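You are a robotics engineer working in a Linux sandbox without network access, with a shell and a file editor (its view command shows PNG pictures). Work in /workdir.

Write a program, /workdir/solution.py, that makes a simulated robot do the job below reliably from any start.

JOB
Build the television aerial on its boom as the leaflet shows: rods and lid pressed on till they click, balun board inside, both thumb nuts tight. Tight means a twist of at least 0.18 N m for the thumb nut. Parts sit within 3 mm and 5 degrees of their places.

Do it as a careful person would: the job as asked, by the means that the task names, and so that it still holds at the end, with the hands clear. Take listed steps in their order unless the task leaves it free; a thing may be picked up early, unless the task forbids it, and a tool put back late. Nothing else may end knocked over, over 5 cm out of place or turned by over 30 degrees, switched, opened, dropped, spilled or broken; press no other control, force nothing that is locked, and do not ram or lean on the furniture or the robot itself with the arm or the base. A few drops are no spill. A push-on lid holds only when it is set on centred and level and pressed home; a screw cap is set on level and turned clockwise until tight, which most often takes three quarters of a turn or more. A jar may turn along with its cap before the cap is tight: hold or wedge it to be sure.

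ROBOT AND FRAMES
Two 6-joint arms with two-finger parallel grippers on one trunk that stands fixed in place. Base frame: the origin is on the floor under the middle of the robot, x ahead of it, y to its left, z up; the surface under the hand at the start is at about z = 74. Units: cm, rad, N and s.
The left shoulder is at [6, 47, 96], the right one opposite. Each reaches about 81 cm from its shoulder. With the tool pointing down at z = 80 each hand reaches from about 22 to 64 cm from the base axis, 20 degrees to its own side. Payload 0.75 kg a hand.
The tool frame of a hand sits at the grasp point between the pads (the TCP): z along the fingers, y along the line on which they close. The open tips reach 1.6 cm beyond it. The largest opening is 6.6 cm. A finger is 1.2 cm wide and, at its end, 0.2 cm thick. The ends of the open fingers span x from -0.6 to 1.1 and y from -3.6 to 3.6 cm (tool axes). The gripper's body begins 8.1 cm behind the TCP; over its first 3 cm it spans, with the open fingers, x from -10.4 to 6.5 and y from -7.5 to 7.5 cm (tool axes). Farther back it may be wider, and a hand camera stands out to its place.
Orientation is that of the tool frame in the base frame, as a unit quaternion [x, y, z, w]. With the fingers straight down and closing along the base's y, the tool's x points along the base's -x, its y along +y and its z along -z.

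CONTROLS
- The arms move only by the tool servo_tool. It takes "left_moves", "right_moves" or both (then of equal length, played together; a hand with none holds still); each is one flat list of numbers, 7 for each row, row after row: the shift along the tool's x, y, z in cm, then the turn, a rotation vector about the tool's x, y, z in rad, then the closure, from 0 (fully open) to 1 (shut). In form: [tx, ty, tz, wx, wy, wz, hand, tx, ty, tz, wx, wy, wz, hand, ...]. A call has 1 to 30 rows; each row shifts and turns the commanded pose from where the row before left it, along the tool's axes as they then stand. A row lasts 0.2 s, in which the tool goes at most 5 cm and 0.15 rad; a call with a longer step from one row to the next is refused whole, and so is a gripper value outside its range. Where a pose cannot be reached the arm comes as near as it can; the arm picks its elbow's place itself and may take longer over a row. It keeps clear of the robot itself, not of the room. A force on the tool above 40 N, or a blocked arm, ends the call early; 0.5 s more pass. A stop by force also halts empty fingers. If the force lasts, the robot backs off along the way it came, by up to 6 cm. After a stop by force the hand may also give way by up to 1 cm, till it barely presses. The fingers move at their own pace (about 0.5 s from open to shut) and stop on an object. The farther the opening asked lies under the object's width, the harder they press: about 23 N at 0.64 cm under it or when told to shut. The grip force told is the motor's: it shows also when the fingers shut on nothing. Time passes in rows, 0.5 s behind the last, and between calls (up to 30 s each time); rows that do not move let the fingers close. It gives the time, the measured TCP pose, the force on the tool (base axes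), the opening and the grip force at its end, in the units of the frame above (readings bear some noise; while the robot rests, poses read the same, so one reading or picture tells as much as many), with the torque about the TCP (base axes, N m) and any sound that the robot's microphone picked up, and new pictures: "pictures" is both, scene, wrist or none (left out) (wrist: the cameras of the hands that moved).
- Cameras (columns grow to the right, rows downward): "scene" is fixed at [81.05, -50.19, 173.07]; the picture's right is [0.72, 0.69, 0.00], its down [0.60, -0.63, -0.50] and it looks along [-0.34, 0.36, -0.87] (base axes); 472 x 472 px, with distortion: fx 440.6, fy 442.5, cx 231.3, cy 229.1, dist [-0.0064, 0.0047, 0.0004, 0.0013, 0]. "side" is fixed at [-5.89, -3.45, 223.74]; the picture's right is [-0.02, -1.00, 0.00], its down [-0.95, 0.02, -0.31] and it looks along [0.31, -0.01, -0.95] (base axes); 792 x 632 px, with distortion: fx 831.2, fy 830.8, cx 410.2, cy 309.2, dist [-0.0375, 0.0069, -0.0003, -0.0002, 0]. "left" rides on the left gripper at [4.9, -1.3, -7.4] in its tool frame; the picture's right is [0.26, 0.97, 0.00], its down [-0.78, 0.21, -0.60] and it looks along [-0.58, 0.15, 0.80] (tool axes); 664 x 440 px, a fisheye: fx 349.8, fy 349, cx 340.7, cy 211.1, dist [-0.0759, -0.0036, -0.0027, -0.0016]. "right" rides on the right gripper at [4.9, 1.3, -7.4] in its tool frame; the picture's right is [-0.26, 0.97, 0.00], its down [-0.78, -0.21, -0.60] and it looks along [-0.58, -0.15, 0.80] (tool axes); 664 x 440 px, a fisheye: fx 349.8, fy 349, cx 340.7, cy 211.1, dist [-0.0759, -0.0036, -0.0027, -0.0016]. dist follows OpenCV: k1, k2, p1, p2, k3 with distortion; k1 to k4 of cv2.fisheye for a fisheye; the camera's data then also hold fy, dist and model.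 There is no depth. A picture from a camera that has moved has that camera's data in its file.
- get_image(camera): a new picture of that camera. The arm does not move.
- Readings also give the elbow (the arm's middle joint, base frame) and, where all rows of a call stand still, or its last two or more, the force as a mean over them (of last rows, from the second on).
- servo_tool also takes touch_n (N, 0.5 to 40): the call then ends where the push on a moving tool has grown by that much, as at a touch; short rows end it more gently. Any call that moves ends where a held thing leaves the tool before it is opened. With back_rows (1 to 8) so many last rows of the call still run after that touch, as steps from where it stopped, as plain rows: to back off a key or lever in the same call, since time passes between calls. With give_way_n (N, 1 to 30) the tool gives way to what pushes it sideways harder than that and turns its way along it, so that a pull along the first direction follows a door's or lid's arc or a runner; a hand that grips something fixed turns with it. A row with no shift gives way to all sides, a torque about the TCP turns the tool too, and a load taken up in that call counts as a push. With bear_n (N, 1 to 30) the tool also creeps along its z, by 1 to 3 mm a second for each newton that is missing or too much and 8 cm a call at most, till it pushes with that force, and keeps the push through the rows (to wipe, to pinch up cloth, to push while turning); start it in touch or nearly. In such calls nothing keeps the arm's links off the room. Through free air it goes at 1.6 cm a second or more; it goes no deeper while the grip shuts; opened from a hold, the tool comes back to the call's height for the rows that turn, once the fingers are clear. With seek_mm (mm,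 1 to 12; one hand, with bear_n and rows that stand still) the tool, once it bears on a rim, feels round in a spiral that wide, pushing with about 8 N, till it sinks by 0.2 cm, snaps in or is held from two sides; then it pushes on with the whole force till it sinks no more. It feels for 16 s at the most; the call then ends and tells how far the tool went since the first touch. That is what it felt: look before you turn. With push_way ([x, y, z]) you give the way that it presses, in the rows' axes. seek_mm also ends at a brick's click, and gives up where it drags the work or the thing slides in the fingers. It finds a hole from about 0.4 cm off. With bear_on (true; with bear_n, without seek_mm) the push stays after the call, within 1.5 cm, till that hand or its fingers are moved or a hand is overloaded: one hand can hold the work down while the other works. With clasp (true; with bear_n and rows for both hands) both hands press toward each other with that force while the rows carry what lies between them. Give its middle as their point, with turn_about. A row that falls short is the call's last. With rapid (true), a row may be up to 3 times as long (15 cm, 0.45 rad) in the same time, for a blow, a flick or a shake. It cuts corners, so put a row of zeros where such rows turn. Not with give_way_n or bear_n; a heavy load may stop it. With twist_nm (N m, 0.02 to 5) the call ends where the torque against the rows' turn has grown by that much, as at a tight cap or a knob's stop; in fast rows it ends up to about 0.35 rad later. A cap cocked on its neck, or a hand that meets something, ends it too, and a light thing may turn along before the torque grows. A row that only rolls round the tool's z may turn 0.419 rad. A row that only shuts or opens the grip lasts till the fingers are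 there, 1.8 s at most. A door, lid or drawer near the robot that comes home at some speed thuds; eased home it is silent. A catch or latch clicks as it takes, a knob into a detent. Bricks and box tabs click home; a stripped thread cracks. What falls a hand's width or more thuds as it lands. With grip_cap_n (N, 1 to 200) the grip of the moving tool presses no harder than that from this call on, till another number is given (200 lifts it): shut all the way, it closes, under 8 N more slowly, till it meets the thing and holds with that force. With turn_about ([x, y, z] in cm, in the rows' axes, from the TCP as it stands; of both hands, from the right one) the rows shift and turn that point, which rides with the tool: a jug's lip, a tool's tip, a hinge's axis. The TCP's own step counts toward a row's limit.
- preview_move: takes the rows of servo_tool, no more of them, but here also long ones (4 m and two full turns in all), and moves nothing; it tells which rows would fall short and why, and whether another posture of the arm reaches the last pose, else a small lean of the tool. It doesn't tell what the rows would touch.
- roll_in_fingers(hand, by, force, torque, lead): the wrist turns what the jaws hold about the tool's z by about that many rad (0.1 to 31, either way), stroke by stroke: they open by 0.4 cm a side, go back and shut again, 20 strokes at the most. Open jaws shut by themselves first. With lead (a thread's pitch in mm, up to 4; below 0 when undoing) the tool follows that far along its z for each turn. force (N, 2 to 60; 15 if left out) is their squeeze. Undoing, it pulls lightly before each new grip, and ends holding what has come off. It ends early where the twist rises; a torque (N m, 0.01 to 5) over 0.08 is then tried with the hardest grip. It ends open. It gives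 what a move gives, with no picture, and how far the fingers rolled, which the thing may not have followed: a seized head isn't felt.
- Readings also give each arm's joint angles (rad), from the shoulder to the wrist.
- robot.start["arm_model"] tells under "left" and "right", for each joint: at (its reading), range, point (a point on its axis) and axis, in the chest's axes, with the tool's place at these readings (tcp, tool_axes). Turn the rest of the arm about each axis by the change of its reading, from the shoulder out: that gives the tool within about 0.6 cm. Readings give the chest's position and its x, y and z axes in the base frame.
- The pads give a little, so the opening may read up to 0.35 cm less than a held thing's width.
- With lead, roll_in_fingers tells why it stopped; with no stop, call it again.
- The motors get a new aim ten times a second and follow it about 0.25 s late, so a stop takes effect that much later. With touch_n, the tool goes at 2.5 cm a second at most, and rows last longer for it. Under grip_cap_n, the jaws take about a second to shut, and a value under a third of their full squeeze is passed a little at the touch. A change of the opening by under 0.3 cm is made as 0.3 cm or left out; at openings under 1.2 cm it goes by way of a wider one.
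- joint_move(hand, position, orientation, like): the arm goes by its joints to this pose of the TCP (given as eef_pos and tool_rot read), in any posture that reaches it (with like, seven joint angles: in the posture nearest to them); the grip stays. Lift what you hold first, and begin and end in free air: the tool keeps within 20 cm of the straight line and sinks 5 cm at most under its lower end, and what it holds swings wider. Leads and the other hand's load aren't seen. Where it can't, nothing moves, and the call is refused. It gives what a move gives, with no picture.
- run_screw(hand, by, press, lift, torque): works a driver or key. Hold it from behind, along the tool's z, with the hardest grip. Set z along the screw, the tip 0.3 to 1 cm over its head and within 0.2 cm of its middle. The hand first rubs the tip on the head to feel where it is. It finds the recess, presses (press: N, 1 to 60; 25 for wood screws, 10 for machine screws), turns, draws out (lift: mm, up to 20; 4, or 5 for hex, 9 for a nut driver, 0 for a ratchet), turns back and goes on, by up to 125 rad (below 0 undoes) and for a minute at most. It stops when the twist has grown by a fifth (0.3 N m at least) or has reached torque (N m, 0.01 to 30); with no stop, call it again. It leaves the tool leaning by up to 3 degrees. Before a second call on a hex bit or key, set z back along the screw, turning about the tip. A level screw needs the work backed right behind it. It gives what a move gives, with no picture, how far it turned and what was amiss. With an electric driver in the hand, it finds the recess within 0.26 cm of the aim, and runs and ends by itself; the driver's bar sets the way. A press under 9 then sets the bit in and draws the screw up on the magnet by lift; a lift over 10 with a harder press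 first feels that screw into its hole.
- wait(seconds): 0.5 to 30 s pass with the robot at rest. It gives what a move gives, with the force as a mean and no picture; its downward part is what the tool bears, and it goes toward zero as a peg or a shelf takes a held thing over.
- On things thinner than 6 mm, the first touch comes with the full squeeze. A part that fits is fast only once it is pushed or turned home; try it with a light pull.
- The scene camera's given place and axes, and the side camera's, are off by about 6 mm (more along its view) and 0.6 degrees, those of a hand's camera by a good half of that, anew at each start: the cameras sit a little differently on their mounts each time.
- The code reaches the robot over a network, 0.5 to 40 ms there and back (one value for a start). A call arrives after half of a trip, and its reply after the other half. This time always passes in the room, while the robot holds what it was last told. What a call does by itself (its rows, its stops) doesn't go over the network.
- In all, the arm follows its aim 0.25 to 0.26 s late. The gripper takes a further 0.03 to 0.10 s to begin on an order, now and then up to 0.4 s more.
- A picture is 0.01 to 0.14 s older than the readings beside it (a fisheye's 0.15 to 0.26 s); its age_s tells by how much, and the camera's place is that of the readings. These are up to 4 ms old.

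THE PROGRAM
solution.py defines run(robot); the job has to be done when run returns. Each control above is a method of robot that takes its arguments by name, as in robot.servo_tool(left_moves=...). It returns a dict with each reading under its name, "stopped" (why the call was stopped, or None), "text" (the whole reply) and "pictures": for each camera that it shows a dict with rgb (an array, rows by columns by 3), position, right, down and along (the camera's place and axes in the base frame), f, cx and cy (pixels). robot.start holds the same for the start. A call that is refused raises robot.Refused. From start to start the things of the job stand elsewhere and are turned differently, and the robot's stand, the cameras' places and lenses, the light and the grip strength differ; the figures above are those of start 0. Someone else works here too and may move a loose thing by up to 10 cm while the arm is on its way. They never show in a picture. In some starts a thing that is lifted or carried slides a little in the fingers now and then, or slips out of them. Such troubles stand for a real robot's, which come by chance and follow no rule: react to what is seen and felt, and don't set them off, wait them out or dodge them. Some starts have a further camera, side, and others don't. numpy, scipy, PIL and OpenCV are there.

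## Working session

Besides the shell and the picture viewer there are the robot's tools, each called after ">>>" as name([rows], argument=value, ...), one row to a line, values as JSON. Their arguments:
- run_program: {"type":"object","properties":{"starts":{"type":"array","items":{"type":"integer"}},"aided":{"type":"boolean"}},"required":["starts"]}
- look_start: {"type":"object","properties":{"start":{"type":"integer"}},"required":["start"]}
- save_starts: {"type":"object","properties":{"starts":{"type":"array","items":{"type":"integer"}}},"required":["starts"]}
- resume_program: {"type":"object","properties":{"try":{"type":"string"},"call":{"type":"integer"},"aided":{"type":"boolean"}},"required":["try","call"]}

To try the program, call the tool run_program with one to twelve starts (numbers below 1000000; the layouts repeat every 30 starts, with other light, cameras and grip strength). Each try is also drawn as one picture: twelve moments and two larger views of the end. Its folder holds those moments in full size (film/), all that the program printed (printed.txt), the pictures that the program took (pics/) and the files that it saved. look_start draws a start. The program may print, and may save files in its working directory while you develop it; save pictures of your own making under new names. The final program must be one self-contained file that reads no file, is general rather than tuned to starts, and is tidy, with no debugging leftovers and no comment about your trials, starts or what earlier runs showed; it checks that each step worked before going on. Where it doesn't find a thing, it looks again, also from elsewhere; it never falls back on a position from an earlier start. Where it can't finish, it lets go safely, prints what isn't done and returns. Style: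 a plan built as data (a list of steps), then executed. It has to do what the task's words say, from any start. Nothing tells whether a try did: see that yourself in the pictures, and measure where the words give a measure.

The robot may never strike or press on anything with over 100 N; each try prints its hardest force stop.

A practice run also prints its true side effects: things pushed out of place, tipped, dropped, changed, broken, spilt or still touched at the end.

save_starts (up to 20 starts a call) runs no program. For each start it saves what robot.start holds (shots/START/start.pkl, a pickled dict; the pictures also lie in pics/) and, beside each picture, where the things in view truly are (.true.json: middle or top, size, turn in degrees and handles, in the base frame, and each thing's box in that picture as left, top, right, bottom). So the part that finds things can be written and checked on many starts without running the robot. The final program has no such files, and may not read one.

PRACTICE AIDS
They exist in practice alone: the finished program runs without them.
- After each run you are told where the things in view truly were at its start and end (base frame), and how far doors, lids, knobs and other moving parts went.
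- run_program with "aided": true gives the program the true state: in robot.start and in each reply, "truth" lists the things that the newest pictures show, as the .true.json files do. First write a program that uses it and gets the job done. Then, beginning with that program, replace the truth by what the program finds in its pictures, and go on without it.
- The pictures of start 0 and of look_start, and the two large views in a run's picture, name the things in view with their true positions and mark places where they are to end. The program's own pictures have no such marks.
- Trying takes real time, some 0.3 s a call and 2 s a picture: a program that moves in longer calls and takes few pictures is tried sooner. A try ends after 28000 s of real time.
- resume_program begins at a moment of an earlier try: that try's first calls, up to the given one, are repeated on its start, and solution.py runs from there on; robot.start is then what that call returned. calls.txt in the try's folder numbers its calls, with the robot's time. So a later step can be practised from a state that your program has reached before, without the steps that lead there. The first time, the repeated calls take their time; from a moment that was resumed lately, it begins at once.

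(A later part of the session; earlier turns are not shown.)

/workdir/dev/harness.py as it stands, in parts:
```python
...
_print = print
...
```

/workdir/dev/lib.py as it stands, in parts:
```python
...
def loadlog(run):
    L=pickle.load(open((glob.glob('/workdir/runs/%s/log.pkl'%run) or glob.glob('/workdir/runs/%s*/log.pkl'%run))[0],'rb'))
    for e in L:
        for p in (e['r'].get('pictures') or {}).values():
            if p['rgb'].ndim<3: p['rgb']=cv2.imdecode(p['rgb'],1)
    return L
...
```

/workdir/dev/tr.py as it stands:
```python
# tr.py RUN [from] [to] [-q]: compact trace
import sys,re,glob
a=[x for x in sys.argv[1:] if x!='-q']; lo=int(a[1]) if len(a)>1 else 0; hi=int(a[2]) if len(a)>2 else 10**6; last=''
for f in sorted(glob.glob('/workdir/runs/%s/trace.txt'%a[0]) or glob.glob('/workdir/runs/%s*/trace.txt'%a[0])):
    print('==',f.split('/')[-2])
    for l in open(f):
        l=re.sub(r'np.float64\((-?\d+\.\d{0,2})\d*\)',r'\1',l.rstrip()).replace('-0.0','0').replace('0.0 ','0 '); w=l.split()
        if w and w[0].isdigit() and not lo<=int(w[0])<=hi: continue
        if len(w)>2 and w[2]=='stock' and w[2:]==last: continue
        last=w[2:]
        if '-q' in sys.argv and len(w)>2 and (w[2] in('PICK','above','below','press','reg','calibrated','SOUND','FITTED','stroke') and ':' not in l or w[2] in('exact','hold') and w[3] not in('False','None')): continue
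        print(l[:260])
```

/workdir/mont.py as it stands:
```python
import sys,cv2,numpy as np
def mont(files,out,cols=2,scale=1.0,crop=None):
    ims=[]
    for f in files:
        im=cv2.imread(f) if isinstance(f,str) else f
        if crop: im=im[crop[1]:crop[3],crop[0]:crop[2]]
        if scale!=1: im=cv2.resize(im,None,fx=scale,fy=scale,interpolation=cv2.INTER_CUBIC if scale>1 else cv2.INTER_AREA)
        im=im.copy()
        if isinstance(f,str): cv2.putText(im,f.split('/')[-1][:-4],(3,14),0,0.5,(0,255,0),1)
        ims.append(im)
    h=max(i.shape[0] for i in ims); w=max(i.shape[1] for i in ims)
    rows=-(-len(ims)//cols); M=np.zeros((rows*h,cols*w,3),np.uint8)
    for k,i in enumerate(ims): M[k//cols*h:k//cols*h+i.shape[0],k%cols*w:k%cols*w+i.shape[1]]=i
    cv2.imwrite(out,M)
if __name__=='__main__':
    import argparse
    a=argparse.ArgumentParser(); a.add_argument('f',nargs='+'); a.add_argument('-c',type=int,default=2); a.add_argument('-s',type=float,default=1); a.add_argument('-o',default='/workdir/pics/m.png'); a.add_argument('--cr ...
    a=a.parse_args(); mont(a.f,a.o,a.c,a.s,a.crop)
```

>>> run_program(starts=[42,46,34,53,47,35,39,43], aided=true)

```text
start 42: the program ran to its end; ended at 1791 s after 924 calls; force stops 0; side effects: none; picture: runs/020_start42/film.png
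truly, at the start (base frame, cm): dipole middle [50.5, 36.9, 76.2], turned -90.0 degrees; balun board middle [50.3, 48.7, 75.7], turned 47.0 degrees; reflector grid middle [49.0, -32.3, 80.2], turned -90.0 degrees; short director rod middle [34.7, 19.9, 75.7], turned -50.0 degrees; short director rod middle [33.7, -1.3, 75.7], turned 161.0 degrees; short director rod middle [38.9, 5.3, 75.7], turned 177.0 degrees; short director rod middle [52.9, -43.1, 75.5], turned -89.0 degrees; long director rod middle [57.2, 26.0, 75.7], turned -51.0 degrees; long director rod middle [56.1, 9.9, 75.7], turned 149.0 degrees; long director rod middle [55.3, -6.3, 75.7], turned 167.0 degrees; long director rod middle [54.0, -38.0, 76.3], turned 90.0 degrees; dipole lid middle [30.8, 45.1, 76.1], turned 32.0 degrees; thumb nut middle [25.9, -25.1, 75.7], turned 163.0 degrees; thumb nut middle [37.6, -13.4, 76.1], turned -47.0 degrees; aerial boom middle [46.0, 2.5, 80.0], turned -90.0 degrees; blue job board middle [46.0, 2.5, 74.4], turned -90.0 degrees
truly, at the end (base frame, cm): dipole middle [46.0, -11.7, 83.7], turned -90.0 degrees; balun board middle [45.9, -10.1, 85.2], turned -90.0 degrees; reflector grid middle [45.9, -21.0, 83.5], turned -90.0 degrees; short director rod middle [46.0, 14.1, 83.9], turned 90.0 degrees; short director rod middle [46.0, 23.3, 83.9], turned 90.0 degrees; short director rod middle [46.1, 27.9, 83.9], turned 90.0 degrees; short director rod middle [46.0, 18.7, 83.9], turned 90.0 degrees; long director rod middle [46.0, 4.9, 83.9], turned 89.0 degrees; long director rod middle [46.0, 9.5, 83.9], turned 90.0 degrees; long director rod middle [46.0, 0.3, 83.9], turned 90.0 degrees; long director rod middle [46.0, -4.3, 83.9], turned 90.0 degrees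; dipole lid middle [46.0, -10.1, 85.7], turned -90.0 degrees; thumb nut middle [45.9, -23.3, 85.8], turned -37.0 degrees; thumb nut middle [45.9, -14.6, 85.8], turned 52.0 degrees
truly, parts that move: brown mailer right inner wall turns from 90 (shut) to 0 (open) degrees: 0 at the start, 0 to 0 on the way, 0 at the end

start 46: the program ran to its end; ended at 2537 s after 1382 calls; force stops 0; side effects: none; picture: runs/020_start46/film.png
truly, at the start (base frame, cm): dipole middle [50.5, 36.9, 76.2], turned -90.0 degrees; balun board middle [50.8, 47.1, 75.9], turned 129.0 degrees; reflector grid middle [49.0, -32.3, 80.2], turned -90.0 degrees; short director rod middle [28.3, 26.0, 75.6], turned 166.0 degrees; short director rod middle [27.6, 0.8, 75.3], turned 180.0 degrees; short director rod middle [38.7, -15.1, 75.7], turned 179.0 degrees; short director rod middle [29.9, -40.9, 75.7], turned -35.0 degrees; long director rod middle [67.0, 27.2, 75.0], turned -6.0 degrees; long director rod middle [54.1, 0.2, 75.7], turned 9.0 degrees; long director rod middle [59.9, -20.1, 75.7], turned 10.0 degrees; long director rod middle [54.0, -38.0, 76.3], turned 90.0 degrees; dipole lid middle [44.0, 48.8, 75.9], turned 176.0 degrees; thumb nut middle [40.1, -44.2, 75.3], turned -97.0 degrees; thumb nut middle [42.5, -38.8, 76.1], turned 30.0 degrees; aerial boom middle [46.0, 2.5, 80.0], turned -90.0 degrees; blue job board middle [46.0, 2.5, 74.4], turned -90.0 degrees
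truly, at the end (base frame, cm): dipole middle [45.7, -11.7, 83.7], turned -91.0 degrees; balun board middle [45.8, -10.0, 85.2], turned 89.0 degrees; reflector grid middle [45.7, -21.0, 83.5], turned -91.0 degrees; short director rod middle [46.0, 23.4, 83.9], turned 89.0 degrees; short director rod middle [46.1, 28.0, 83.9], turned 90.0 degrees; short director rod middle [46.0, 14.2, 83.9], turned 90.0 degrees; short director rod middle [46.0, 18.8, 83.9], turned 90.0 degrees; long director rod middle [45.9, 9.6, 83.9], turned 89.0 degrees; long director rod middle [45.8, 0.4, 83.9], turned 90.0 degrees; long director rod middle [45.9, 5.0, 83.9], turned 89.0 degrees; long director rod middle [45.8, -4.2, 83.9], turned 89.0 degrees; dipole lid middle [45.8, -10.1, 85.7], turned 90.0 degrees; thumb nut middle [45.6, -23.2, 85.8], turned 50.0 degrees; thumb nut middle [45.7, -14.5, 85.8], turned 84.0 degrees
truly, parts that move: brown mailer right inner wall turns from 90 (shut) to 0 (open) degrees: 0 at the start, 0 to 0 on the way, 0 at the end

start 34: the program ran to its end; ended at 1985 s after 1083 calls; force stops 0; side effects: none; picture: runs/020_start34/film.png
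truly, at the start (base frame, cm): dipole middle [50.5, 26.9, 76.2], turned -90.0 degrees; balun board middle [46.6, 38.3, 75.7], turned 117.0 degrees; reflector grid middle [49.0, -42.3, 80.2], turned -90.0 degrees; short director rod middle [29.8, 14.1, 75.7], turned 34.0 degrees; short director rod middle [27.0, -6.6, 75.5], turned 172.0 degrees; short director rod middle [35.1, -24.7, 75.7], turned -17.0 degrees; short director rod middle [40.5, -51.0, 75.7], turned 70.0 degrees; long director rod middle [59.7, 12.5, 76.3], turned 0.0 degrees; long director rod middle [58.3, -1.6, 75.7], turned -139.0 degrees; long director rod middle [57.1, -28.7, 75.7], turned -15.0 degrees; long director rod middle [58.8, -50.9, 75.7], turned 101.0 degrees; dipole lid middle [29.5, 25.7, 76.1], turned -123.0 degrees; thumb nut middle [32.7, -55.6, 75.7], turned -78.0 degrees; thumb nut middle [27.1, -27.4, 75.3], turned -180.0 degrees; aerial boom middle [46.0, -7.5, 80.0], turned -90.0 degrees; blue job board middle [46.0, -7.5, 74.4], turned -90.0 degrees
truly, at the end (base frame, cm): dipole middle [46.2, -21.5, 83.7], turned -90.0 degrees; balun board middle [46.2, -19.9, 85.2], turned 90.0 degrees; reflector grid middle [46.2, -30.9, 83.5], turned -90.0 degrees; short director rod middle [46.0, 18.1, 83.9], turned 90.0 degrees; short director rod middle [46.1, 13.5, 83.9], turned -90.0 degrees; short director rod middle [46.1, 4.3, 83.9], turned 90.0 degrees; short director rod middle [46.1, 8.9, 83.9], turned -90.0 degrees; long director rod middle [46.2, -9.5, 83.9], turned -90.0 degrees; long director rod middle [46.2, -14.1, 83.9], turned 90.0 degrees; long director rod middle [46.1, -0.3, 83.9], turned 91.0 degrees; long director rod middle [46.1, -4.9, 83.9], turned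 90.0 degrees; dipole lid middle [46.2, -19.9, 85.7], turned 90.0 degrees; thumb nut middle [46.2, -33.1, 85.8], turned 53.0 degrees; thumb nut middle [46.2, -24.4, 85.8], turned 28.0 degrees
truly, parts that move: brown mailer right inner wall turns from 90 (shut) to 0 (open) degrees: 0 at the start, 0 to 0 on the way, 0 at the end

start 53: the program did not end by itself; ended at 90 s after 34 calls; force stops 0; side effects: none; picture: runs/020_start53/film.png
truly, at the start (base frame, cm): dipole middle [50.5, 36.9, 76.2], turned -90.0 degrees; balun board middle [28.4, 41.0, 75.7], turned 15.0 degrees; reflector grid middle [49.0, -32.3, 80.2], turned -90.0 degrees; short director rod middle [34.4, 13.8, 75.7], turned -48.0 degrees; short director rod middle [34.0, -2.3, 75.7], turned -45.0 degrees; short director rod middle [33.6, -18.8, 75.7], turned -54.0 degrees; short director rod middle [41.5, -44.1, 75.3], turned -90.0 degrees; long director rod middle [59.7, 22.5, 76.3], turned 0.0 degrees; long director rod middle [55.8, 2.7, 75.7], turned -34.0 degrees; long director rod middle [57.5, -13.7, 75.7], turned -3.0 degrees; long director rod middle [54.0, -38.0, 76.3], turned 90.0 degrees; dipole lid middle [38.0, 23.9, 76.1], turned 175.0 degrees; thumb nut middle [30.1, -44.4, 75.4], turned -85.0 degrees; thumb nut middle [27.2, -36.2, 75.4], turned 166.0 degrees; aerial boom middle [46.0, 2.5, 80.0], turned -90.0 degrees; blue job board middle [46.0, 2.5, 74.4], turned -90.0 degrees
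truly, at the end (base frame, cm): dipole middle [50.5, 36.9, 76.2], turned -90.0 degrees; balun board middle [28.4, 41.0, 75.7], turned 15.0 degrees; reflector grid middle [49.0, -32.3, 80.2], turned -90.0 degrees; short director rod middle [34.4, 13.8, 75.7], turned -48.0 degrees; short director rod middle [34.0, -2.3, 75.7], turned -45.0 degrees; short director rod middle [33.6, -18.8, 75.7], turned -54.0 degrees; short director rod middle [41.5, -44.1, 75.3], turned -90.0 degrees; long director rod middle [59.7, 22.5, 76.3], turned 0.0 degrees; long director rod middle [55.8, 2.7, 75.7], turned -34.0 degrees; long director rod middle [57.5, -13.7, 75.7], turned -3.0 degrees; long director rod middle [54.0, -38.0, 76.3], turned 90.0 degrees; dipole lid middle [38.0, 23.9, 76.1], turned 175.0 degrees; thumb nut middle [30.1, -44.4, 75.4], turned -85.0 degrees; thumb nut middle [27.2, -36.2, 75.4], turned 166.0 degrees

start 47: the program did not end by itself; ended at 118 s after 50 calls; force stops 0; side effects: none; picture: runs/020_start47/film.png
truly, at the start (base frame, cm): dipole middle [50.5, 31.9, 76.2], turned -90.0 degrees; balun board middle [35.7, 41.4, 75.9], turned 95.0 degrees; reflector grid middle [49.0, -37.3, 80.2], turned -90.0 degrees; short director rod middle [29.8, 14.9, 75.7], turned 43.0 degrees; short director rod middle [38.0, -6.1, 75.7], turned 164.0 degrees; short director rod middle [31.6, -26.5, 75.7], turned -111.0 degrees; short director rod middle [29.0, -45.9, 75.7], turned -144.0 degrees; long director rod middle [59.7, 17.5, 76.3], turned 0.0 degrees; long director rod middle [59.7, -0.5, 76.3], turned 0.0 degrees; long director rod middle [58.0, -22.2, 75.7], turned 3.0 degrees; long director rod middle [53.5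, -48.2, 75.6], turned -77.0 degrees; dipole lid middle [33.2, 30.0, 76.1], turned -95.0 degrees; thumb nut middle [40.4, -44.5, 76.1], turned -93.0 degrees; thumb nut middle [36.8, -17.9, 76.1], turned -19.0 degrees; aerial boom middle [46.0, -2.5, 80.0], turned -90.0 degrees; blue job board middle [46.0, -2.5, 74.4], turned -90.0 degrees
truly, at the end (base frame, cm): dipole middle [50.5, 31.9, 76.2], turned -90.0 degrees; balun board middle [35.7, 41.4, 75.9], turned 95.0 degrees; reflector grid middle [49.0, -37.3, 80.2], turned -90.0 degrees; short director rod middle [29.8, 14.9, 75.7], turned 43.0 degrees; short director rod middle [38.0, -6.1, 75.7], turned 164.0 degrees; short director rod middle [31.6, -26.5, 75.7], turned -111.0 degrees; short director rod middle [29.0, -45.9, 75.7], turned -144.0 degrees; long director rod middle [59.7, 17.5, 76.3], turned 0.0 degrees; long director rod middle [59.7, -0.5, 76.3], turned 0.0 degrees; long director rod middle [53.7, -25.0, 75.7], turned 146.0 degrees; long director rod middle [53.5, -48.2, 75.6], turned -77.0 degrees; dipole lid middle [33.2, 30.0, 76.1], turned -95.0 degrees; thumb nut middle [40.7, -44.5, 76.1], turned -15.0 degrees; thumb nut middle [37.0, -17.6, 76.1], turned 55.0 degrees; blue job board middle [46.0, -2.5, 74.4], turned -90.0 degrees; aerial boom middle [46.0, -2.5, 80.0], turned -90.0 degrees

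start 35: the program ran to its end; ended at 1542 s after 903 calls; force stops 0; side effects: none; picture: runs/020_start35/film.png
truly, at the start (base frame, cm): dipole middle [51.9, 25.9, 76.2], turned 92.0 degrees; balun board middle [38.0, 6.2, 75.9], turned -162.0 degrees; reflector grid middle [49.0, -42.3, 80.2], turned -90.0 degrees; short director rod middle [32.9, 18.5, 75.7], turned -176.0 degrees; short director rod middle [31.5, -17.0, 75.7], turned 82.0 degrees; short director rod middle [30.9, -31.1, 75.7], turned -38.0 degrees; short director rod middle [30.9, -53.1, 75.6], turned -90.0 degrees; long director rod middle [59.7, 12.5, 76.3], turned 0.0 degrees; long director rod middle [55.3, 11.7, 75.7], turned -9.0 degrees; long director rod middle [55.7, -20.0, 75.7], turned -4.0 degrees; long director rod middle [59.2, -49.1, 75.7], turned -93.0 degrees; dipole lid middle [47.5, 34.2, 76.1], turned -90.0 degrees; thumb nut middle [38.9, -22.1, 76.1], turned 44.0 degrees; thumb nut middle [40.3, -49.9, 76.1], turned 70.0 degrees; aerial boom middle [46.0, -7.5, 80.0], turned -90.0 degrees; blue job board middle [46.0, -7.5, 74.4], turned -90.0 degrees
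truly, at the end (base frame, cm): dipole middle [46.1, -21.6, 83.7], turned -90.0 degrees; balun board middle [46.2, -20.0, 85.2], turned 90.0 degrees; reflector grid middle [46.1, -31.0, 83.5], turned -90.0 degrees; short director rod middle [46.0, 8.8, 83.9], turned 90.0 degrees; short director rod middle [46.0, 18.0, 83.9], turned 90.0 degrees; short director rod middle [46.1, 4.2, 83.9], turned 90.0 degrees; short director rod middle [46.0, 13.4, 83.9], turned 90.0 degrees; long director rod middle [46.1, -5.0, 83.9], turned -90.0 degrees; long director rod middle [46.1, -14.2, 83.9], turned 90.0 degrees; long director rod middle [46.1, -0.4, 83.9], turned 90.0 degrees; long director rod middle [46.1, -9.6, 83.9], turned 90.0 degrees; dipole lid middle [46.1, -20.0, 85.7], turned -90.0 degrees; thumb nut middle [46.1, -24.5, 85.8], turned 71.0 degrees; thumb nut middle [46.1, -33.2, 85.8], turned 54.0 degrees

start 39: the program ran to its end; ended at 1750 s after 875 calls; force stops 0; side effects: none; picture: runs/020_start39/film.png
truly, at the start (base frame, cm): dipole middle [52.9, 38.2, 76.2], turned -94.0 degrees; balun board middle [29.5, 42.2, 75.9], turned 103.0 degrees; reflector grid middle [49.0, -32.3, 80.2], turned -90.0 degrees; short director rod middle [34.0, 15.9, 75.7], turned -11.0 degrees; short director rod middle [28.2, 9.3, 75.4], turned 180.0 degrees; short director rod middle [37.2, -19.7, 75.7], turned -159.0 degrees; short director rod middle [37.5, -38.0, 76.3], turned 90.0 degrees; long director rod middle [63.9, 25.8, 75.6], turned 0.0 degrees; long director rod middle [59.4, 0.6, 75.7], turned -154.0 degrees; long director rod middle [58.9, -17.9, 75.7], turned 172.0 degrees; long director rod middle [54.0, -38.0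, 76.3], turned 90.0 degrees; dipole lid middle [34.8, 33.2, 76.1], turned 10.0 degrees; thumb nut middle [37.8, -0.9, 76.1], turned 27.0 degrees; thumb nut middle [29.8, -20.6, 76.1], turned 148.0 degrees; aerial boom middle [46.0, 2.5, 80.0], turned -90.0 degrees; blue job board middle [46.0, 2.5, 74.4], turned -90.0 degrees
truly, at the end (base frame, cm): dipole middle [46.1, -11.5, 83.7], turned -90.0 degrees; balun board middle [46.0, -10.0, 85.2], turned 90.0 degrees; reflector grid middle [46.1, -20.9, 83.5], turned -90.0 degrees; short director rod middle [46.1, 14.3, 83.9], turned 90.0 degrees; short director rod middle [46.0, 23.5, 83.9], turned 90.0 degrees; short director rod middle [46.0, 18.9, 83.9], turned 90.0 degrees; short director rod middle [46.0, 28.1, 83.9], turned 90.0 degrees; long director rod middle [46.1, 5.1, 83.9], turned 90.0 degrees; long director rod middle [46.1, 9.7, 83.9], turned 90.0 degrees; long director rod middle [46.1, 0.5, 83.9], turned 90.0 degrees; long director rod middle [46.1, -4.1, 83.9], turned 90.0 degrees; dipole lid middle [46.1, -9.9, 85.7], turned -90.0 degrees; thumb nut middle [46.1, -14.4, 85.8], turned 84.0 degrees; thumb nut middle [46.1, -23.1, 85.8], turned 64.0 degrees

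start 43: the program did not end by itself; ended at 87 s after 34 calls; force stops 0; side effects: none; picture: runs/020_start43/film.png
truly, at the start (base frame, cm): dipole middle [50.1, 31.6, 76.2], turned 118.0 degrees; balun board middle [28.5, 9.5, 75.8], turned -67.0 degrees; reflector grid middle [49.0, -42.3, 80.2], turned -90.0 degrees; short director rod middle [36.2, 12.4, 75.7], turned -175.0 degrees; short director rod middle [31.5, -9.8, 75.7], turned 111.0 degrees; short director rod middle [30.3, -28.5, 75.7], turned 168.0 degrees; short director rod middle [33.2, -53.1, 75.6], turned -90.0 degrees; long director rod middle [55.2, 13.3, 75.7], turned 24.0 degrees; long director rod middle [59.7, -5.5, 76.3], turned 0.0 degrees; long director rod middle [62.3, -23.5, 75.7], turned -1.0 degrees; long director rod middle [54.0, -48.0, 76.3], turned 90.0 degrees; dipole lid middle [37.0, -1.0, 76.1], turned -114.0 degrees; thumb nut middle [30.6, -42.3, 76.1], turned 72.0 degrees; thumb nut middle [47.5, -54.6, 75.3], turned -71.0 degrees; aerial boom middle [46.0, -7.5, 80.0], turned -90.0 degrees; blue job board middle [46.0, -7.5, 74.4], turned -90.0 degrees
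truly, at the end (base frame, cm): dipole middle [50.1, 31.6, 76.2], turned 118.0 degrees; balun board middle [28.5, 9.5, 75.8], turned -67.0 degrees; reflector grid middle [49.0, -42.3, 80.2], turned -90.0 degrees; short director rod middle [36.2, 12.4, 75.7], turned -175.0 degrees; short director rod middle [31.5, -9.8, 75.7], turned 111.0 degrees; short director rod middle [30.3, -28.5, 75.7], turned 168.0 degrees; short director rod middle [33.2, -53.1, 75.6], turned -90.0 degrees; long director rod middle [55.2, 13.3, 75.7], turned 24.0 degrees; long director rod middle [59.7, -5.5, 76.3], turned 0.0 degrees; long director rod middle [62.3, -23.5, 75.7], turned -1.0 degrees; long director rod middle [54.0, -48.0, 76.3], turned 90.0 degrees; dipole lid middle [37.0, -1.0, 76.1], turned -114.0 degrees; thumb nut middle [30.6, -42.3, 76.1], turned 72.0 degrees; thumb nut middle [47.5, -54.6, 75.3], turned -71.0 degrees
```

```bash
cd /workdir; for k in 53 47 43; do ls runs/020_start$k | head; tail -5 runs/020_start$k/printed.txt; tail -3 runs/020_start$k/calls.txt | cut -c1-200; done; free -m; cat /sys/fs/cgroup/memory.max /sys/fs/cgroup/memory.events 2>/dev/null; cat /tmp/dry3.txt | cut -c1-30,200-; dmesg 2>/dev/null | tail -5
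```

```text
calls.txt
film
film.png
pics
printed.txt
solution.py
32 81.5 s servo_tool
33 82.2 s servo_tool
34 89.6 s servo_tool
calls.txt
film
film.png
pics
printed.txt
solution.py
48 114.4 s servo_tool
49 116.2 s servo_tool
50 117.8 s servo_tool
calls.txt
film
film.png
pics
printed.txt
solution.py
32 78.4 s servo_tool
33 79.1 s servo_tool
34 86.5 s servo_tool
               total        used        free      shared  buff/cache   available
Mem:            3984         343        3505          13         359        3641
Swap:              0           0           0
27 sim 1044 cpu 118 36 lL44ms1R22* rR00* tR55 tR00* []
0 sim 1042 cpu 339 34 lL11 lR15 tR00* ['press on the four long rods: no free way']
1 sim 1000 cpu 114 32 lL33m lR
2 sim 996 cpu 90 32 lL54 lL00 
3 sim 996 cpu 105 33 tR00 lR33tR00* []
5 sim 988 cpu 92 32 lL11 tR11 
6 sim 1019 cpu 80 33 lL11m sR00* []
7 sim 1010 cpu 78 33 lR44m sL40* []
8 sim 925 cpu 75 28 tR11 sL00*
9 sim 1034 cpu 81 33 sL54 tR110* []
10 sim 1051 cpu 100 35 sL00 sLR45 tR63 tR00* []
11 sim 1016 cpu 95 33 tR11 lL15 tR00* []
12 sim 1083 cpu 163 35 tL45 sLR54 tR22 tL45 tR00* []
13 sim 999 cpu 84 33 lL11 sR45* []
15 sim 1058 cpu 111 35 sL11 lLR22 tR45 tR00* []
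16 sim 1024 cpu 111 32 lL22m sR00* ['press on the four long rods: no free way', 'press on the four long rods: no free way', 'press on the four long rods: no free way']
19 sim 997 cpu 96 31 lR22 sL36
20 sim 994 cpu 88 32 lL11m sL5
21 sim 1023 cpu 90 34 lL11 tR14 tR00* []
22 sim 940 cpu 90 29 tR11 lL44
24 sim 1029 cpu 109 35 lL33 tRR33 tR54 tR00* []
25 sim 1101 cpu 102 37 sR22 lR11* rR00* tR11 tR54 tR00* []
26 sim 995 cpu 101 34 lR22 tR04 tR00* []
28 sim 905 cpu 74 29 lL11m sL2
29 sim 1024 cpu 85 34 lL22 sR1 tR00* []
```

```bash
cd /workdir && for k in 42 46 34; do python3 dev/tr.py 020_start$k -q | cut -c1-130 | grep -v "felt\|sweep\|STOP stopped in row.*torque"; done
```

```text
== 020_start42
34 96 stock 13
84 250 stock 14
275 617   hold None w 2.52
500 999 set the dipole on its stud: the dipole has slid too far in the fingers
586 1167 stroke stop 33.60000000000001 0.20189337525677103 [0.08 0.08 0.06 0.03 0.1  0.06 0.09 0.1 ] stopped in row 22 (right hand
597 1178 twists 0.08124533860549678 [0.13 0.2  0.24 0.24 0.29 0.34] 2.39
603 1193   exact False [0 0 0.0|0 0 0.0] sup 0.04 fill 0.13 n 100
603 1193 lay the balun board in: the balun board is not where it lay
607 1203 stock 13
626 1252 stock 14
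628 1262   exact False [0 0 0.0|0 0 0.0] sup 0.13 fill 0.28 n 97
628 1262 lay the balun board in: the balun board is not where it lay
632 1272 stock 13
651 1321 stock 14
747 1467 STOP stopped in row 5 (right hand): the held thing left the tool; the commanded pose is now the measured one
747 1467 set the reflector on its stud: stopped on the way
754 1478 stock 14
779 1529 tighten the reflector's thumb nut: the thumb nut lies differently
782 1540 tighten the reflector's thumb nut: the thumb nut lies differently
901 1766 stroke stop 34.0 0.1402980519831136 [0.08 0.11 0.06 0.02 0.   0.11 0.07 0.08 0.08 0.12 0.08] stopped in row 16 (right han
920 1782 twists 0.0792442891910666 [0.12 0.14 0.15 0.24 0.22 0.16 0.11 0.17 0.25 0.26 0.33] 2.39
== 020_start46
34 88 stock 14
133 325 press on the four short rods: the short rod lies differently
399 827 press on the four long rods: the long rod does not go on
452 911 press on the four long rods: the long rod does not go on
569 1107 press on the four long rods: the long rod does not go on
611 1169 press on the four long rods: the long rod does not go on
652 1245 press on the four long rods: the long rod does not click
717 1360 press on the four long rods: the long rod does not click
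763 1430 press on the four long rods: the long rod does not go on
805 1500 press on the four long rods: the long rod does not click
989 1840 stroke stop 35.2 0.18055262650453147 [0.08 0.06 0.08 0.08 0.04 0.06 0.05 0.07 0.08] stopped in row 10 (right hand): the t
1002 1854 twists 0.0681635624127632 [0.16 0.17 0.2  0.25 0.27 0.29 0.35] 2.4
1085 1991 lay the balun board in: the balun board does not go on
1156 2102 lay the balun board in: the balun board does not go on
1248 2264 tighten the reflector's thumb nut: the thumb nut lies differently
1248 2264 tighten the reflector's thumb nut: no way to bring a thumb nut to its place
1252 2285 stock 14
1359 2508 stroke stop 34.0 0.17328734368283738 [0.08 0.08 0.11 0.1  0.04 0.06 0.08 0.08 0.04 0.07 0.1 ] stopped in row 17 (right h
1378 2528 twists 0.08 [0.14 0.14 0.21 0.25 0.3  0.21 0.24 0.28 0.28 0.23 0.36] 2.32
== 020_start34
34 96 stock 14
148 346 press on the four short rods: the short rod lies differently
160 366 STOP stopped in row 7 (left hand): the held thing left the tool; the commanded pose is now the measured one
160 366 press on the four short rods: stopped on the way
168 383 stock 13
193 447 stock 14
195 482   exact False [0 0 0.0|0 0 0.0] sup 0.00 fill 0.00 n 0
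195 482 press on the four short rods: the short rod is not where it lay
199 490 stock 14
302 663 STOP stopped in row 6 (right hand): the held thing left the tool; the commanded pose is now the measured one
302 663 press on the four short rods: stopped on the way
309 676 stock 14
357 777 press on the four short rods: the short rod lies differently
367 806 STOP stopped in row 5 (right hand): the held thing left the tool; the commanded pose is now the measured one
367 806 press on the four short rods: stopped on the way
374 821 stock 14
524 1040 press on the four long rods: the long rod does not go on
693 1312 press on the four long rods: the long rod has slid too far in the fingers
857 1615 stroke stop 33.60000000000001 0.18698164568283318 [0.08 0.06 0.05 0.06 0.07 0.02 0.08 0.07] stopped in row 18 (right hand
869 1626 twists 0.06424121798841767 [0.19 0.24 0.27 0.32] 2.43
1065 1966 stroke stop 36.300000000000004 0.17941736209342293 [0.08 0.07 0.1  0.1  0.08 0.09 0.07 0.12 0.13 0.09 0.07 0.11] stopped
1079 1977 twists 0.0928041178536869 [0.15 0.14 0.13 0.17 0.19 0.2  0.3  0.26 0.35] 2.4
```

```bash
cd /workdir && export OMP_NUM_THREADS=1 && cat > /tmp/w.py <<'E'
exec(open('/workdir/dev/lib.py').read())
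for run in('020_start46','020_start34','020_start42','020_start35','020_start39','019_start2'):
    L=loadlog(run); last={}; out=[]
    for i,e in enumerate(L):
        for t in e['r'].get('truth') or []:
            if t['name'] in('aerial boom','blue job board') or 'stand' in t['name']:
                v=(t['centre'],t['yaw'])
                if last.get(t['name'])!=v: out.append('%d %s %s'%(i,t['name'][:4],v)); last[t['name']]=v
    _print(run,out)
_print({t['name'] for e in L for t in e['r'].get('truth') or []}); _print([t for t in L[0]['r']['truth'] if 'boom' in t['name']])
E
python3 /tmp/w.py; for k in 35 39; do python3 dev/tr.py 020_start$k -q | cut -c1-130 | grep -v "felt\|sweep\|STOP stopped in row.*torque"; done
```

```text
020_start46 ['0 aeri ([46.0, 2.5, 80.0], -90.0)', '0 blue ([46.0, 2.5, 74.4], -90.0)', '957 aeri ([45.9, 2.5, 80.0], -90.0)', '1238 aeri ([46.0, 2.5, 80.0], -90.0)', '1323 aeri ([45.9, 2.5, 80.0], -90.0)']
020_start34 ['0 aeri ([46.0, -7.5, 80.0], -90.0)', '0 blue ([46.0, -7.5, 74.4], -90.0)', '819 aeri ([46.1, -7.5, 80.0], -90.0)', '1061 blue ([46.1, -7.5, 74.4], -90.0)', '1065 aeri ([46.1, -7.4, 80.0], -90.0)']
020_start42 ['0 aeri ([46.0, 2.5, 80.0], -90.0)', '0 blue ([46.0, 2.5, 74.4], -90.0)', '851 aeri ([46.1, 2.5, 80.0], -90.0)', '865 aeri ([46.0, 2.5, 80.0], -90.0)', '896 aeri ([46.0, 2.4, 80.0], -90.0)']
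020_start35 ['0 aeri ([46.0, -7.5, 80.0], -90.0)', '0 blue ([46.0, -7.5, 74.4], -90.0)', '662 aeri ([45.9, -7.6, 80.0], -90.0)', '691 aeri ([46.0, -7.6, 80.0], -90.0)', '834 aeri ([46.0, -7.5, 80.0], -90.0)', '872 aeri ([46.1, -7.5, 80.0], -90.0)']
020_start39 ['0 aeri ([46.0, 2.5, 80.0], -90.0)', '0 blue ([46.0, 2.5, 74.4], -90.0)', '646 aeri ([46.1, 2.5, 80.0], -90.0)', '724 aeri ([46.0, 2.5, 80.0], -90.0)', '762 aeri ([46.1, 2.5, 80.0], -90.0)', '828 aeri ([46.1, 2.6, 80.0], -90.0)']
019_start2 ['0 aeri ([46.0, 2.5, 80.0], -90.0)', '0 blue ([46.0, 2.5, 74.4], -90.0)', '671 aeri ([46.1, 2.5, 80.0], -90.0)', '686 aeri ([46.0, 2.5, 80.0], -90.0)', '706 aeri ([46.0, 2.4, 80.0], -90.0)', '924 aeri ([46.1, 2.4, 80.0], -90.0)', '938 aeri ([46.0, 2.4, 80.0], -90.0)', '974 aeri ([45.9, 2.4, 80.0], -90.0)']
{'dipole lid', 'long director rod', 'thumb nut', 'aerial boom', 'brown mailer right inner wall', 'dipole', 'short director rod', 'grey remote control', 'leaflet', 'blue job board', 'balun board', 'reflector grid'}
[{'name': 'aerial boom', 'centre': [46.0, 2.5, 80.0], 'size': [55.2, 8.0, 10.5], 'yaw': -90.0, 'tilt': 0, 'foot_top_z': [74.8, 85.3]}]
== 020_start35
34 96 stock 14
298 574   exact False [0 0 0.0|0 0 0.0] sup 0.03 fill 0.16 n 153
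298 574 press on the four long rods: the long rod is not where it lay
302 586 stock 14
432 761 press on the four long rods: the long rod does not go on
629 1079 tighten the dipole's thumb nut: the thumb nut lies differently
631 1084 tighten the dipole's thumb nut: the thumb nut lies differently
683 1198 stroke stop 33.60000000000001 0.22393480814918146 [0.08 0.06 0.08 0.08 0.1  0.05 0.1  0.08] stopped in row 19 (right hand
700 1212 twists 0.08013909623420928 [0.19 0.13 0.1  0.16 0.22 0.28 0.06 0.31 0.36] 2.41
884 1520 stroke stop 34.0 0.23586356101177228 [0.08 0.07 0.09 0.08 0.08 0.03 0.07 0.08 0.05 0.04 0.09] stopped in row 16 (right ha
899 1534 twists 0.07656241156665637 [0.15 0.05 0.21 0.2  0.24 0.2  0.15 0.23 0.33 0.3 ] 2.4
== 020_start39
34 89 stock 14
41 102 press on the four short rods: missed the long rod
164 387 press on the four short rods: could not set the short rod down
170 396 press on the four short rods: could not set the short rod down
201 459   exact False [0 0 0.0|0 0 0.0] sup 0.11 fill 0.12 n 166
201 459 press on the four short rods: the short rod is not where it lay
205 475 stock 14
312 673   hold None w 2.52
370 767 press on the four long rods: the long rod does not go on
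491 1014   hold None w 2.52
632 1310 stroke stop 33.60000000000001 0.1692964122046492 [0.08 0.04 0.03 0.04 0.05 0.06 0.11 0.05] stopped in row 18 (right hand)
646 1324 twists 0.04630138912676044 [0.13 0.18 0.19 0.25 0.31 0.33] 2.44
856 1726 stroke stop 37.400000000000006 0.16841522338510861 [0.08 0.06 0.08 0.04 0.08 0.08 0.04 0.06 0.03 0.06 0.08 0.09] stopped 
871 1740 twists 0.06747722204451616 [0.16 0.22 0.21 0.22 0.26 0.32 0.34] 2.39
```

```bash
cd /workdir && python3 dev/tr.py 020_start46 330 860 | cut -c1-110 | grep -v "exact"
```

```text
== 020_start46
336 717   hold [-2.2 0 0|0 0.3 -0.3] sup 0.86 fill 0.84 n 140 w 2.52
341 724 PICK long rod right at [ 36. -13.] lean 49 39 w 2.6 to [ 57. -38.  75.]
352 758   hold [0.2 0 -0.3|0 -0.3 -0.2] sup 0.91 fill 0.91 n 178 w 2.52
355 762 PICK long rod right at [ 57. -38.] lean 19 19 w 1.8 to [46.  1. 82.]
369 794   hold [-1.2 0 -3.4|0.5 -1.0 0.3] sup 0.89 fill 0.97 n 138 w 1.68
377 802   hold [0.1 0 -0.1|0.1 0 0.0] sup 0.89 fill 0.97 n 141 w 1.68
385 812   hold [0 0 0|0.1 -0.1 0.0] sup 0.89 fill 0.96 n 141 w 1.68
391 818 above [0.4 0.1 15.5|-0.1 0 0.0]
392 820 below [1.7 0.1 6.5|-0.1 -0.2 0] [1.8 2.3 0.5]
399 827 press on the four long rods: the long rod does not go on
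400 828   hold [0 0 0.0|0.1 0.2 0.0] sup 0.89 fill 0.98 n 141 w 1.68
403 842   hold [0 0 0.1|0 -0.1 0.0] sup 0.86 fill 0.89 n 141 w 1.68
408 848 PICK long rod left at [33.  6.] lean 9 9 w 1.8 to [46.  6. 82.]
422 878   hold [0.8 0.1 -0.1|0 -0.1 0.3] sup 0.91 fill 0.98 n 129 w 1.68
428 885 above [-0.1 0.2 15.4|0 -0.1 0.0]
429 887 below [-2.4 -0.8 5.3|-0.2 0.1 -0.1] [ 1.1 -0.7  7.9]
437 895   hold [0.2 0 -0.2|0 0 0] sup 0.89 fill 0.97 n 129 w 1.68
445 903   hold [0.1 0 -0.1|0.1 0 0] sup 0.89 fill 0.96 n 129 w 1.68
452 911 press on the four long rods: the long rod does not go on
453 912   hold [0.1 0 -0.1|0.1 0.1 0] sup 0.93 fill 0.96 n 130 w 1.68
455 920   hold [0 -0.1 0.0|-0.1 0 -0.1] sup 0.95 fill 0.97 n 129 w 1.68
458 924 PICK long rod left at [33.  6.] lean 9 9 w 1.8 to [46.  6. 82.]
468 945   hold [-0.7 0.1 -0.6|0 -0.4 0.2] sup 0.90 fill 0.98 n 129 w 1.7
472 950 above [0.4 -0.1 15.8|-0.1 -0.1 0.0]
473 952 below [-1.0 -0.4 5.8|0 -0.2 -0.1] [-2.   2.   0.5]
479 957 above [-0.4 -0.3 9.2|0 0 -0.1]
480 958 below [0 -0.4 0.4|0.1 -0.2 -0.3] [0.7 0.6 3.5]
481 960 press 6 [0.4 0 0.3|0.2 -0.3 -0.2] [-0.37, 0.0, 11.29]
482 962 SOUND heard snap
482 962 press 14 [-0.2 0 -1.3|0.1 0 -0.3] [-0.97, 0.42, 18.07]
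486 966 FITTED [-0.2 -0.2 -0.2|-0.1 0.1 -0.3] (0.86, 120.49, 0.97)
486 966 PICK long rod right at [53.  0.] lean 29 30 w 0.8 to [ 36. -19.  76.]
502 1008   hold [0.1 0 0.1|0.1 0.8 0.2] sup 0.56 fill 0.74 n 40 w 0.68
507 1016 PICK long rod right at [ 36. -19.] lean 49 39 w 2.6 to [32. -5. 75.]
518 1042   hold [0.1 0 -0.3|0 -0.1 0.2] sup 0.91 fill 0.95 n 178 w 2.52
522 1047 PICK long rod right at [33. -5.] lean 30 30 w 1.8 to [46.  1. 82.]
532 1068   hold [-0.6 0.1 -0.2|0 -0.2 -0.2] sup 0.86 fill 0.93 n 136 w 1.7
540 1076   hold [-0.2 0 0.0|0.1 0.1 0] sup 0.82 fill 0.91 n 135 w 1.7
546 1081 above [1.3 -0.7 14.9|-0.2 -0.2 0]
547 1083 below [2.6 1.0 6.9|-0.1 -0.5 -0.2] [-2.9 -3.3  4.6]
555 1091   hold [0.2 0 0|0.1 -0.3 -0.1] sup 0.82 fill 0.90 n 135 w 1.7
561 1098 above [0.7 0.2 16.5|0 -0.1 0]
562 1100 below [0.7 1.1 6.1|-0.1 -0.2 0.1] [-1.   2.   1.3]
569 1107 press on the four long rods: the long rod does not go on
570 1108   hold [0 0 0.0|0 -0.1 0.0] sup 0.86 fill 0.91 n 134 w 1.68
572 1117   hold [-0.1 -0.1 0.0|0.1 0.5 0.1] sup 0.92 fill 0.90 n 134 w 1.68
577 1124 PICK long rod right at [ 34. -11.] lean 30 30 w 1.8 to [46.  1. 82.]
588 1143   hold [-1.2 0 -0.9|-0.1 -0.5 0.2] sup 0.85 fill 0.89 n 136 w 1.7
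596 1152   hold [0.1 0 -0.2|-0.1 -0.6 -0.1] sup 0.81 fill 0.86 n 137 w 1.7
604 1161   hold [0.1 0 0.0|-0.1 0.1 0.0] sup 0.84 fill 0.94 n 137 w 1.7
611 1169 press on the four long rods: the long rod does not go on
612 1170   hold [-0.1 0 0.1|0 0.1 0] sup 0.80 fill 0.88 n 136 w 1.7
614 1178   hold [0 -0.1 -0.1|0.1 0.5 0.1] sup 0.92 fill 0.91 n 136 w 1.7
618 1185 PICK long rod right at [ 34. -11.] lean 19 19 w 1.8 to [46.  1. 82.]
630 1217   hold [-0.1 -0.2 -3.7|-0.3 3.7 0.3] sup 0.90 fill 0.98 n 142 w 1.72
638 1225   hold [0.1 0 -0.1|0 -0.3 -0.1] sup 0.89 fill 0.97 n 140 w 1.7
644 1233 above [-0.1 0 16.3|0 -0.1 0.2]
645 1235 below [0.6 -0.8 3.0|-0.4 -0.5 0.1] [-0.9 -2.1  0.5]
647 1237 press 6 [0.4 0 1.8|0.1 0 0.0] [0.28, 2.0, 12.29]
648 1239 press 14 [1.0 0.5 1.9|0.2 -0.2 0] [-0.79, 0.86, 18.24]
649 1240 press 20 [0.6 -0.1 1.5|0.2 -0.3 0.0] [-2.5, -3.15, 23.01]
650 1242 press 27 [1.1 0.5 1.8|0.2 -0.3 0] [-4.15, -4.8, 28.43]
651 1243 press 34 [1.4 0.7 1.2|0.2 -0.4 0] [-2.57, -2.86, 34.62]
652 1245 press on the four long rods: the long rod does not click
653 1246   hold [0 0 -0.1|0.1 0 0] sup 0.89 fill 0.99 n 139 w 1.7
656 1260   hold [-0.3 -0.1 0.2|-0.2 -0.1 -0.3] sup 0.93 fill 0.98 n 140 w 1.7
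661 1267 PICK long rod right at [ 34. -11.] lean 19 19 w 1.8 to [32.  7. 75.]
673 1292   hold [-0.2 0 -0.1|0.1 0.1 -0.3] sup 0.97 fill 0.84 n 136 w 1.7
678 1298 PICK long rod left at [32.  7.] lean 30 30 w 1.8 to [46.  1. 82.]
690 1325   hold [-0.1 0.2 -0.8|0.1 -0.4 0.0] sup 0.96 fill 0.96 n 132 w 1.68
698 1333   hold [0.1 0 -0.3|0.1 0 0.1] sup 0.94 fill 0.97 n 132 w 1.68
704 1340 above [0.1 -1.0 15.2|-0.1 -0.4 -0.1]
705 1341 below [2.7 0.1 10.6|0.1 -0.9 -0.2] [-1.8  2.4  3.2]
706 1345 felt [-0.1 -0.4 6.2|-0.1 -0.1 0] [ 4.  -7.3 -1.7]
710 1349 above [-0.3 0.4 10.2|0 0.2 -0.1]
711 1351 below [0.4 0.1 0.7|0.1 -0.2 -0.4] [-0.9  1.2  2.1]
712 1353 press 6 [0.8 0.1 0.1|0.3 -0.3 -0.1] [-0.54, 08, 9.09]
713 1354 press 14 [0.6 0.5 -0.1|0.5 0 -0.5] [-1.58, 1.21, 17.29]
714 1356 press 20 [0.4 0.2 -0.7|0.6 0.3 -0.6] [-1.77, 2.0, 21.66]
715 1357 press 27 [0.4 0.4 -0.7|0.6 0.3 -0.6] [0.39, -1.03, 28.17]
716 1359 press 34 [0.5 0.9 -0.5|0.9 0.3 -0.6] [-1.49, 0.98, 34.48]
717 1360 press on the four long rods: the long rod does not click
718 1362   hold [0 0 -0.1|0.1 0 0.1] sup 0.94 fill 0.96 n 132 w 1.68
720 1368   hold [-0.2 -0.1 0.3|0 -0.3 0.0] sup 0.97 fill 0.89 n 132 w 1.68
723 1373 PICK long rod left at [32. 13.] lean 30 30 w 1.8 to [46.  1. 82.]
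736 1400   hold [0 0.1 -0.6|-0.1 -0.2 0.2] sup 0.85 fill 0.89 n 118 w 1.68
744 1408   hold [0.2 0 -0.3|-0.2 0 0.0] sup 0.86 fill 0.91 n 117 w 1.68
752 1417   hold [0.1 0 -0.2|-0.1 0 0.1] sup 0.84 fill 0.85 n 115 w 1.68
755 1421 above [0 -0.1 16.0|-0.1 -0.2 0.0]
756 1423 below [-2.1 1.1 6.0|-0.1 -0.1 -0.1] [-1.5  0.4  3.8]
763 1430 press on the four long rods: the long rod does not go on
764 1431   hold [0.1 0 -0.1|-0.1 0 0] sup 0.85 fill 0.89 n 116 w 1.68
766 1438   hold [-0.1 0.1 0.1|0 0 -0.2] sup 0.93 fill 0.93 n 116 w 1.68
770 1445 PICK long rod left at [32. 13.] lean 30 30 w 1.8 to [46.  1. 82.]
780 1469   hold [-0.3 0.1 -1.0|-0.1 0 0.4] sup 0.93 fill 0.95 n 132 w 1.68
788 1477   hold [0.1 0 -0.4|0.1 0.1 0.0] sup 0.95 fill 0.95 n 132 w 1.68
792 1482 above [0 -0.2 15.8|0 -0.1 -0.2]
793 1484 below [-0.2 -0.5 4.7|0 -0.2 -0.5] [ 1.1 -0.5  1.4]
798 1488 above [-0.2 0.2 9.4|0.1 0.2 -0.3]
799 1490 below [0.6 0.2 0.5|0.2 -0.2 -0.2] [-0.1  0.4  2.4]
800 1492 press 6 [1.1 0.4 -0.1|0.5 -0.1 -0.4] [-1.67, 0.45, 12.03]
801 1493 press 14 [0.8 0.6 -0.9|0.5 0 -0.5] [-1.95, 1.21, 17.95]
802 1494 press 20 [0.8 0.8 -0.5|0.7 0 -0.4] [-1.29, -0.31, 25.45]
803 1496 press 27 [1.1 0.2 -1.2|0.7 0.1 -0.5] [-2.37, 2.31, 27.9]
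804 1498 press 34 [1.0 0.5 -1.1|0.8 0.1 -0.6] [-2.34, 2.33, 33.51]
805 1500 press on the four long rods: the long rod does not click
806 1501   hold [0.3 0 -0.2|0.2 -0.6 -0.1] sup 0.94 fill 0.95 n 132 w 1.68
808 1508   hold [-0.2 -0.1 0.2|0 -0.2 0.0] sup 0.99 fill 0.82 n 132 w 1.68
812 1514 PICK long rod left at [33. 13.] lean 30 30 w 1.8 to [46.  1. 82.]
821 1535   hold [0.1 0 0.3|-0.2 -0.1 0] sup 0.87 fill 0.84 n 118 w 1.68
827 1542 above [0 0.8 13.8|-0.1 -0.2 0.2]
828 1543 below [-1.6 1.3 6.6|0.1 -0.1 -0.1] [-0.5 -0.4  7.7]
836 1551   hold [-0.1 0 0.1|0 -0.1 0.1] sup 0.88 fill 0.89 n 118 w 1.68
842 1557 above [1.0 -0.6 18.1|0.1 0 -0.2]
843 1559 below [-0.5 1.1 6.8|0.2 -0.1 -0.4] [ 1.2 -0.2  1. ]
849 1564 above [-1.1 1.4 8.5|0.2 -0.1 0.3]
850 1566 below [-0.1 1.0 0.5|0.1 -0.5 0.2] [-2.7  3.8  2.1]
851 1567 press 6 [0.1 1.9 0.0|0.3 -0.4 0.1] [-1.19, 0.19, 9.57]
852 1569 SOUND heard snap
852 1569 press 14 [0.7 1.5 -0.7|0.4 -0.3 -0.2] [-1.88, 1.18, 17.34]
856 1574 FITTED [0.9 1.0 -0.8|0.8 0.2 -0.1] (0.89, 111.07, 0.93)
856 1574 PICK dipole left at [51. 39.] lean 20 19 w 5.0 to [ 33. -11.  75.]
```

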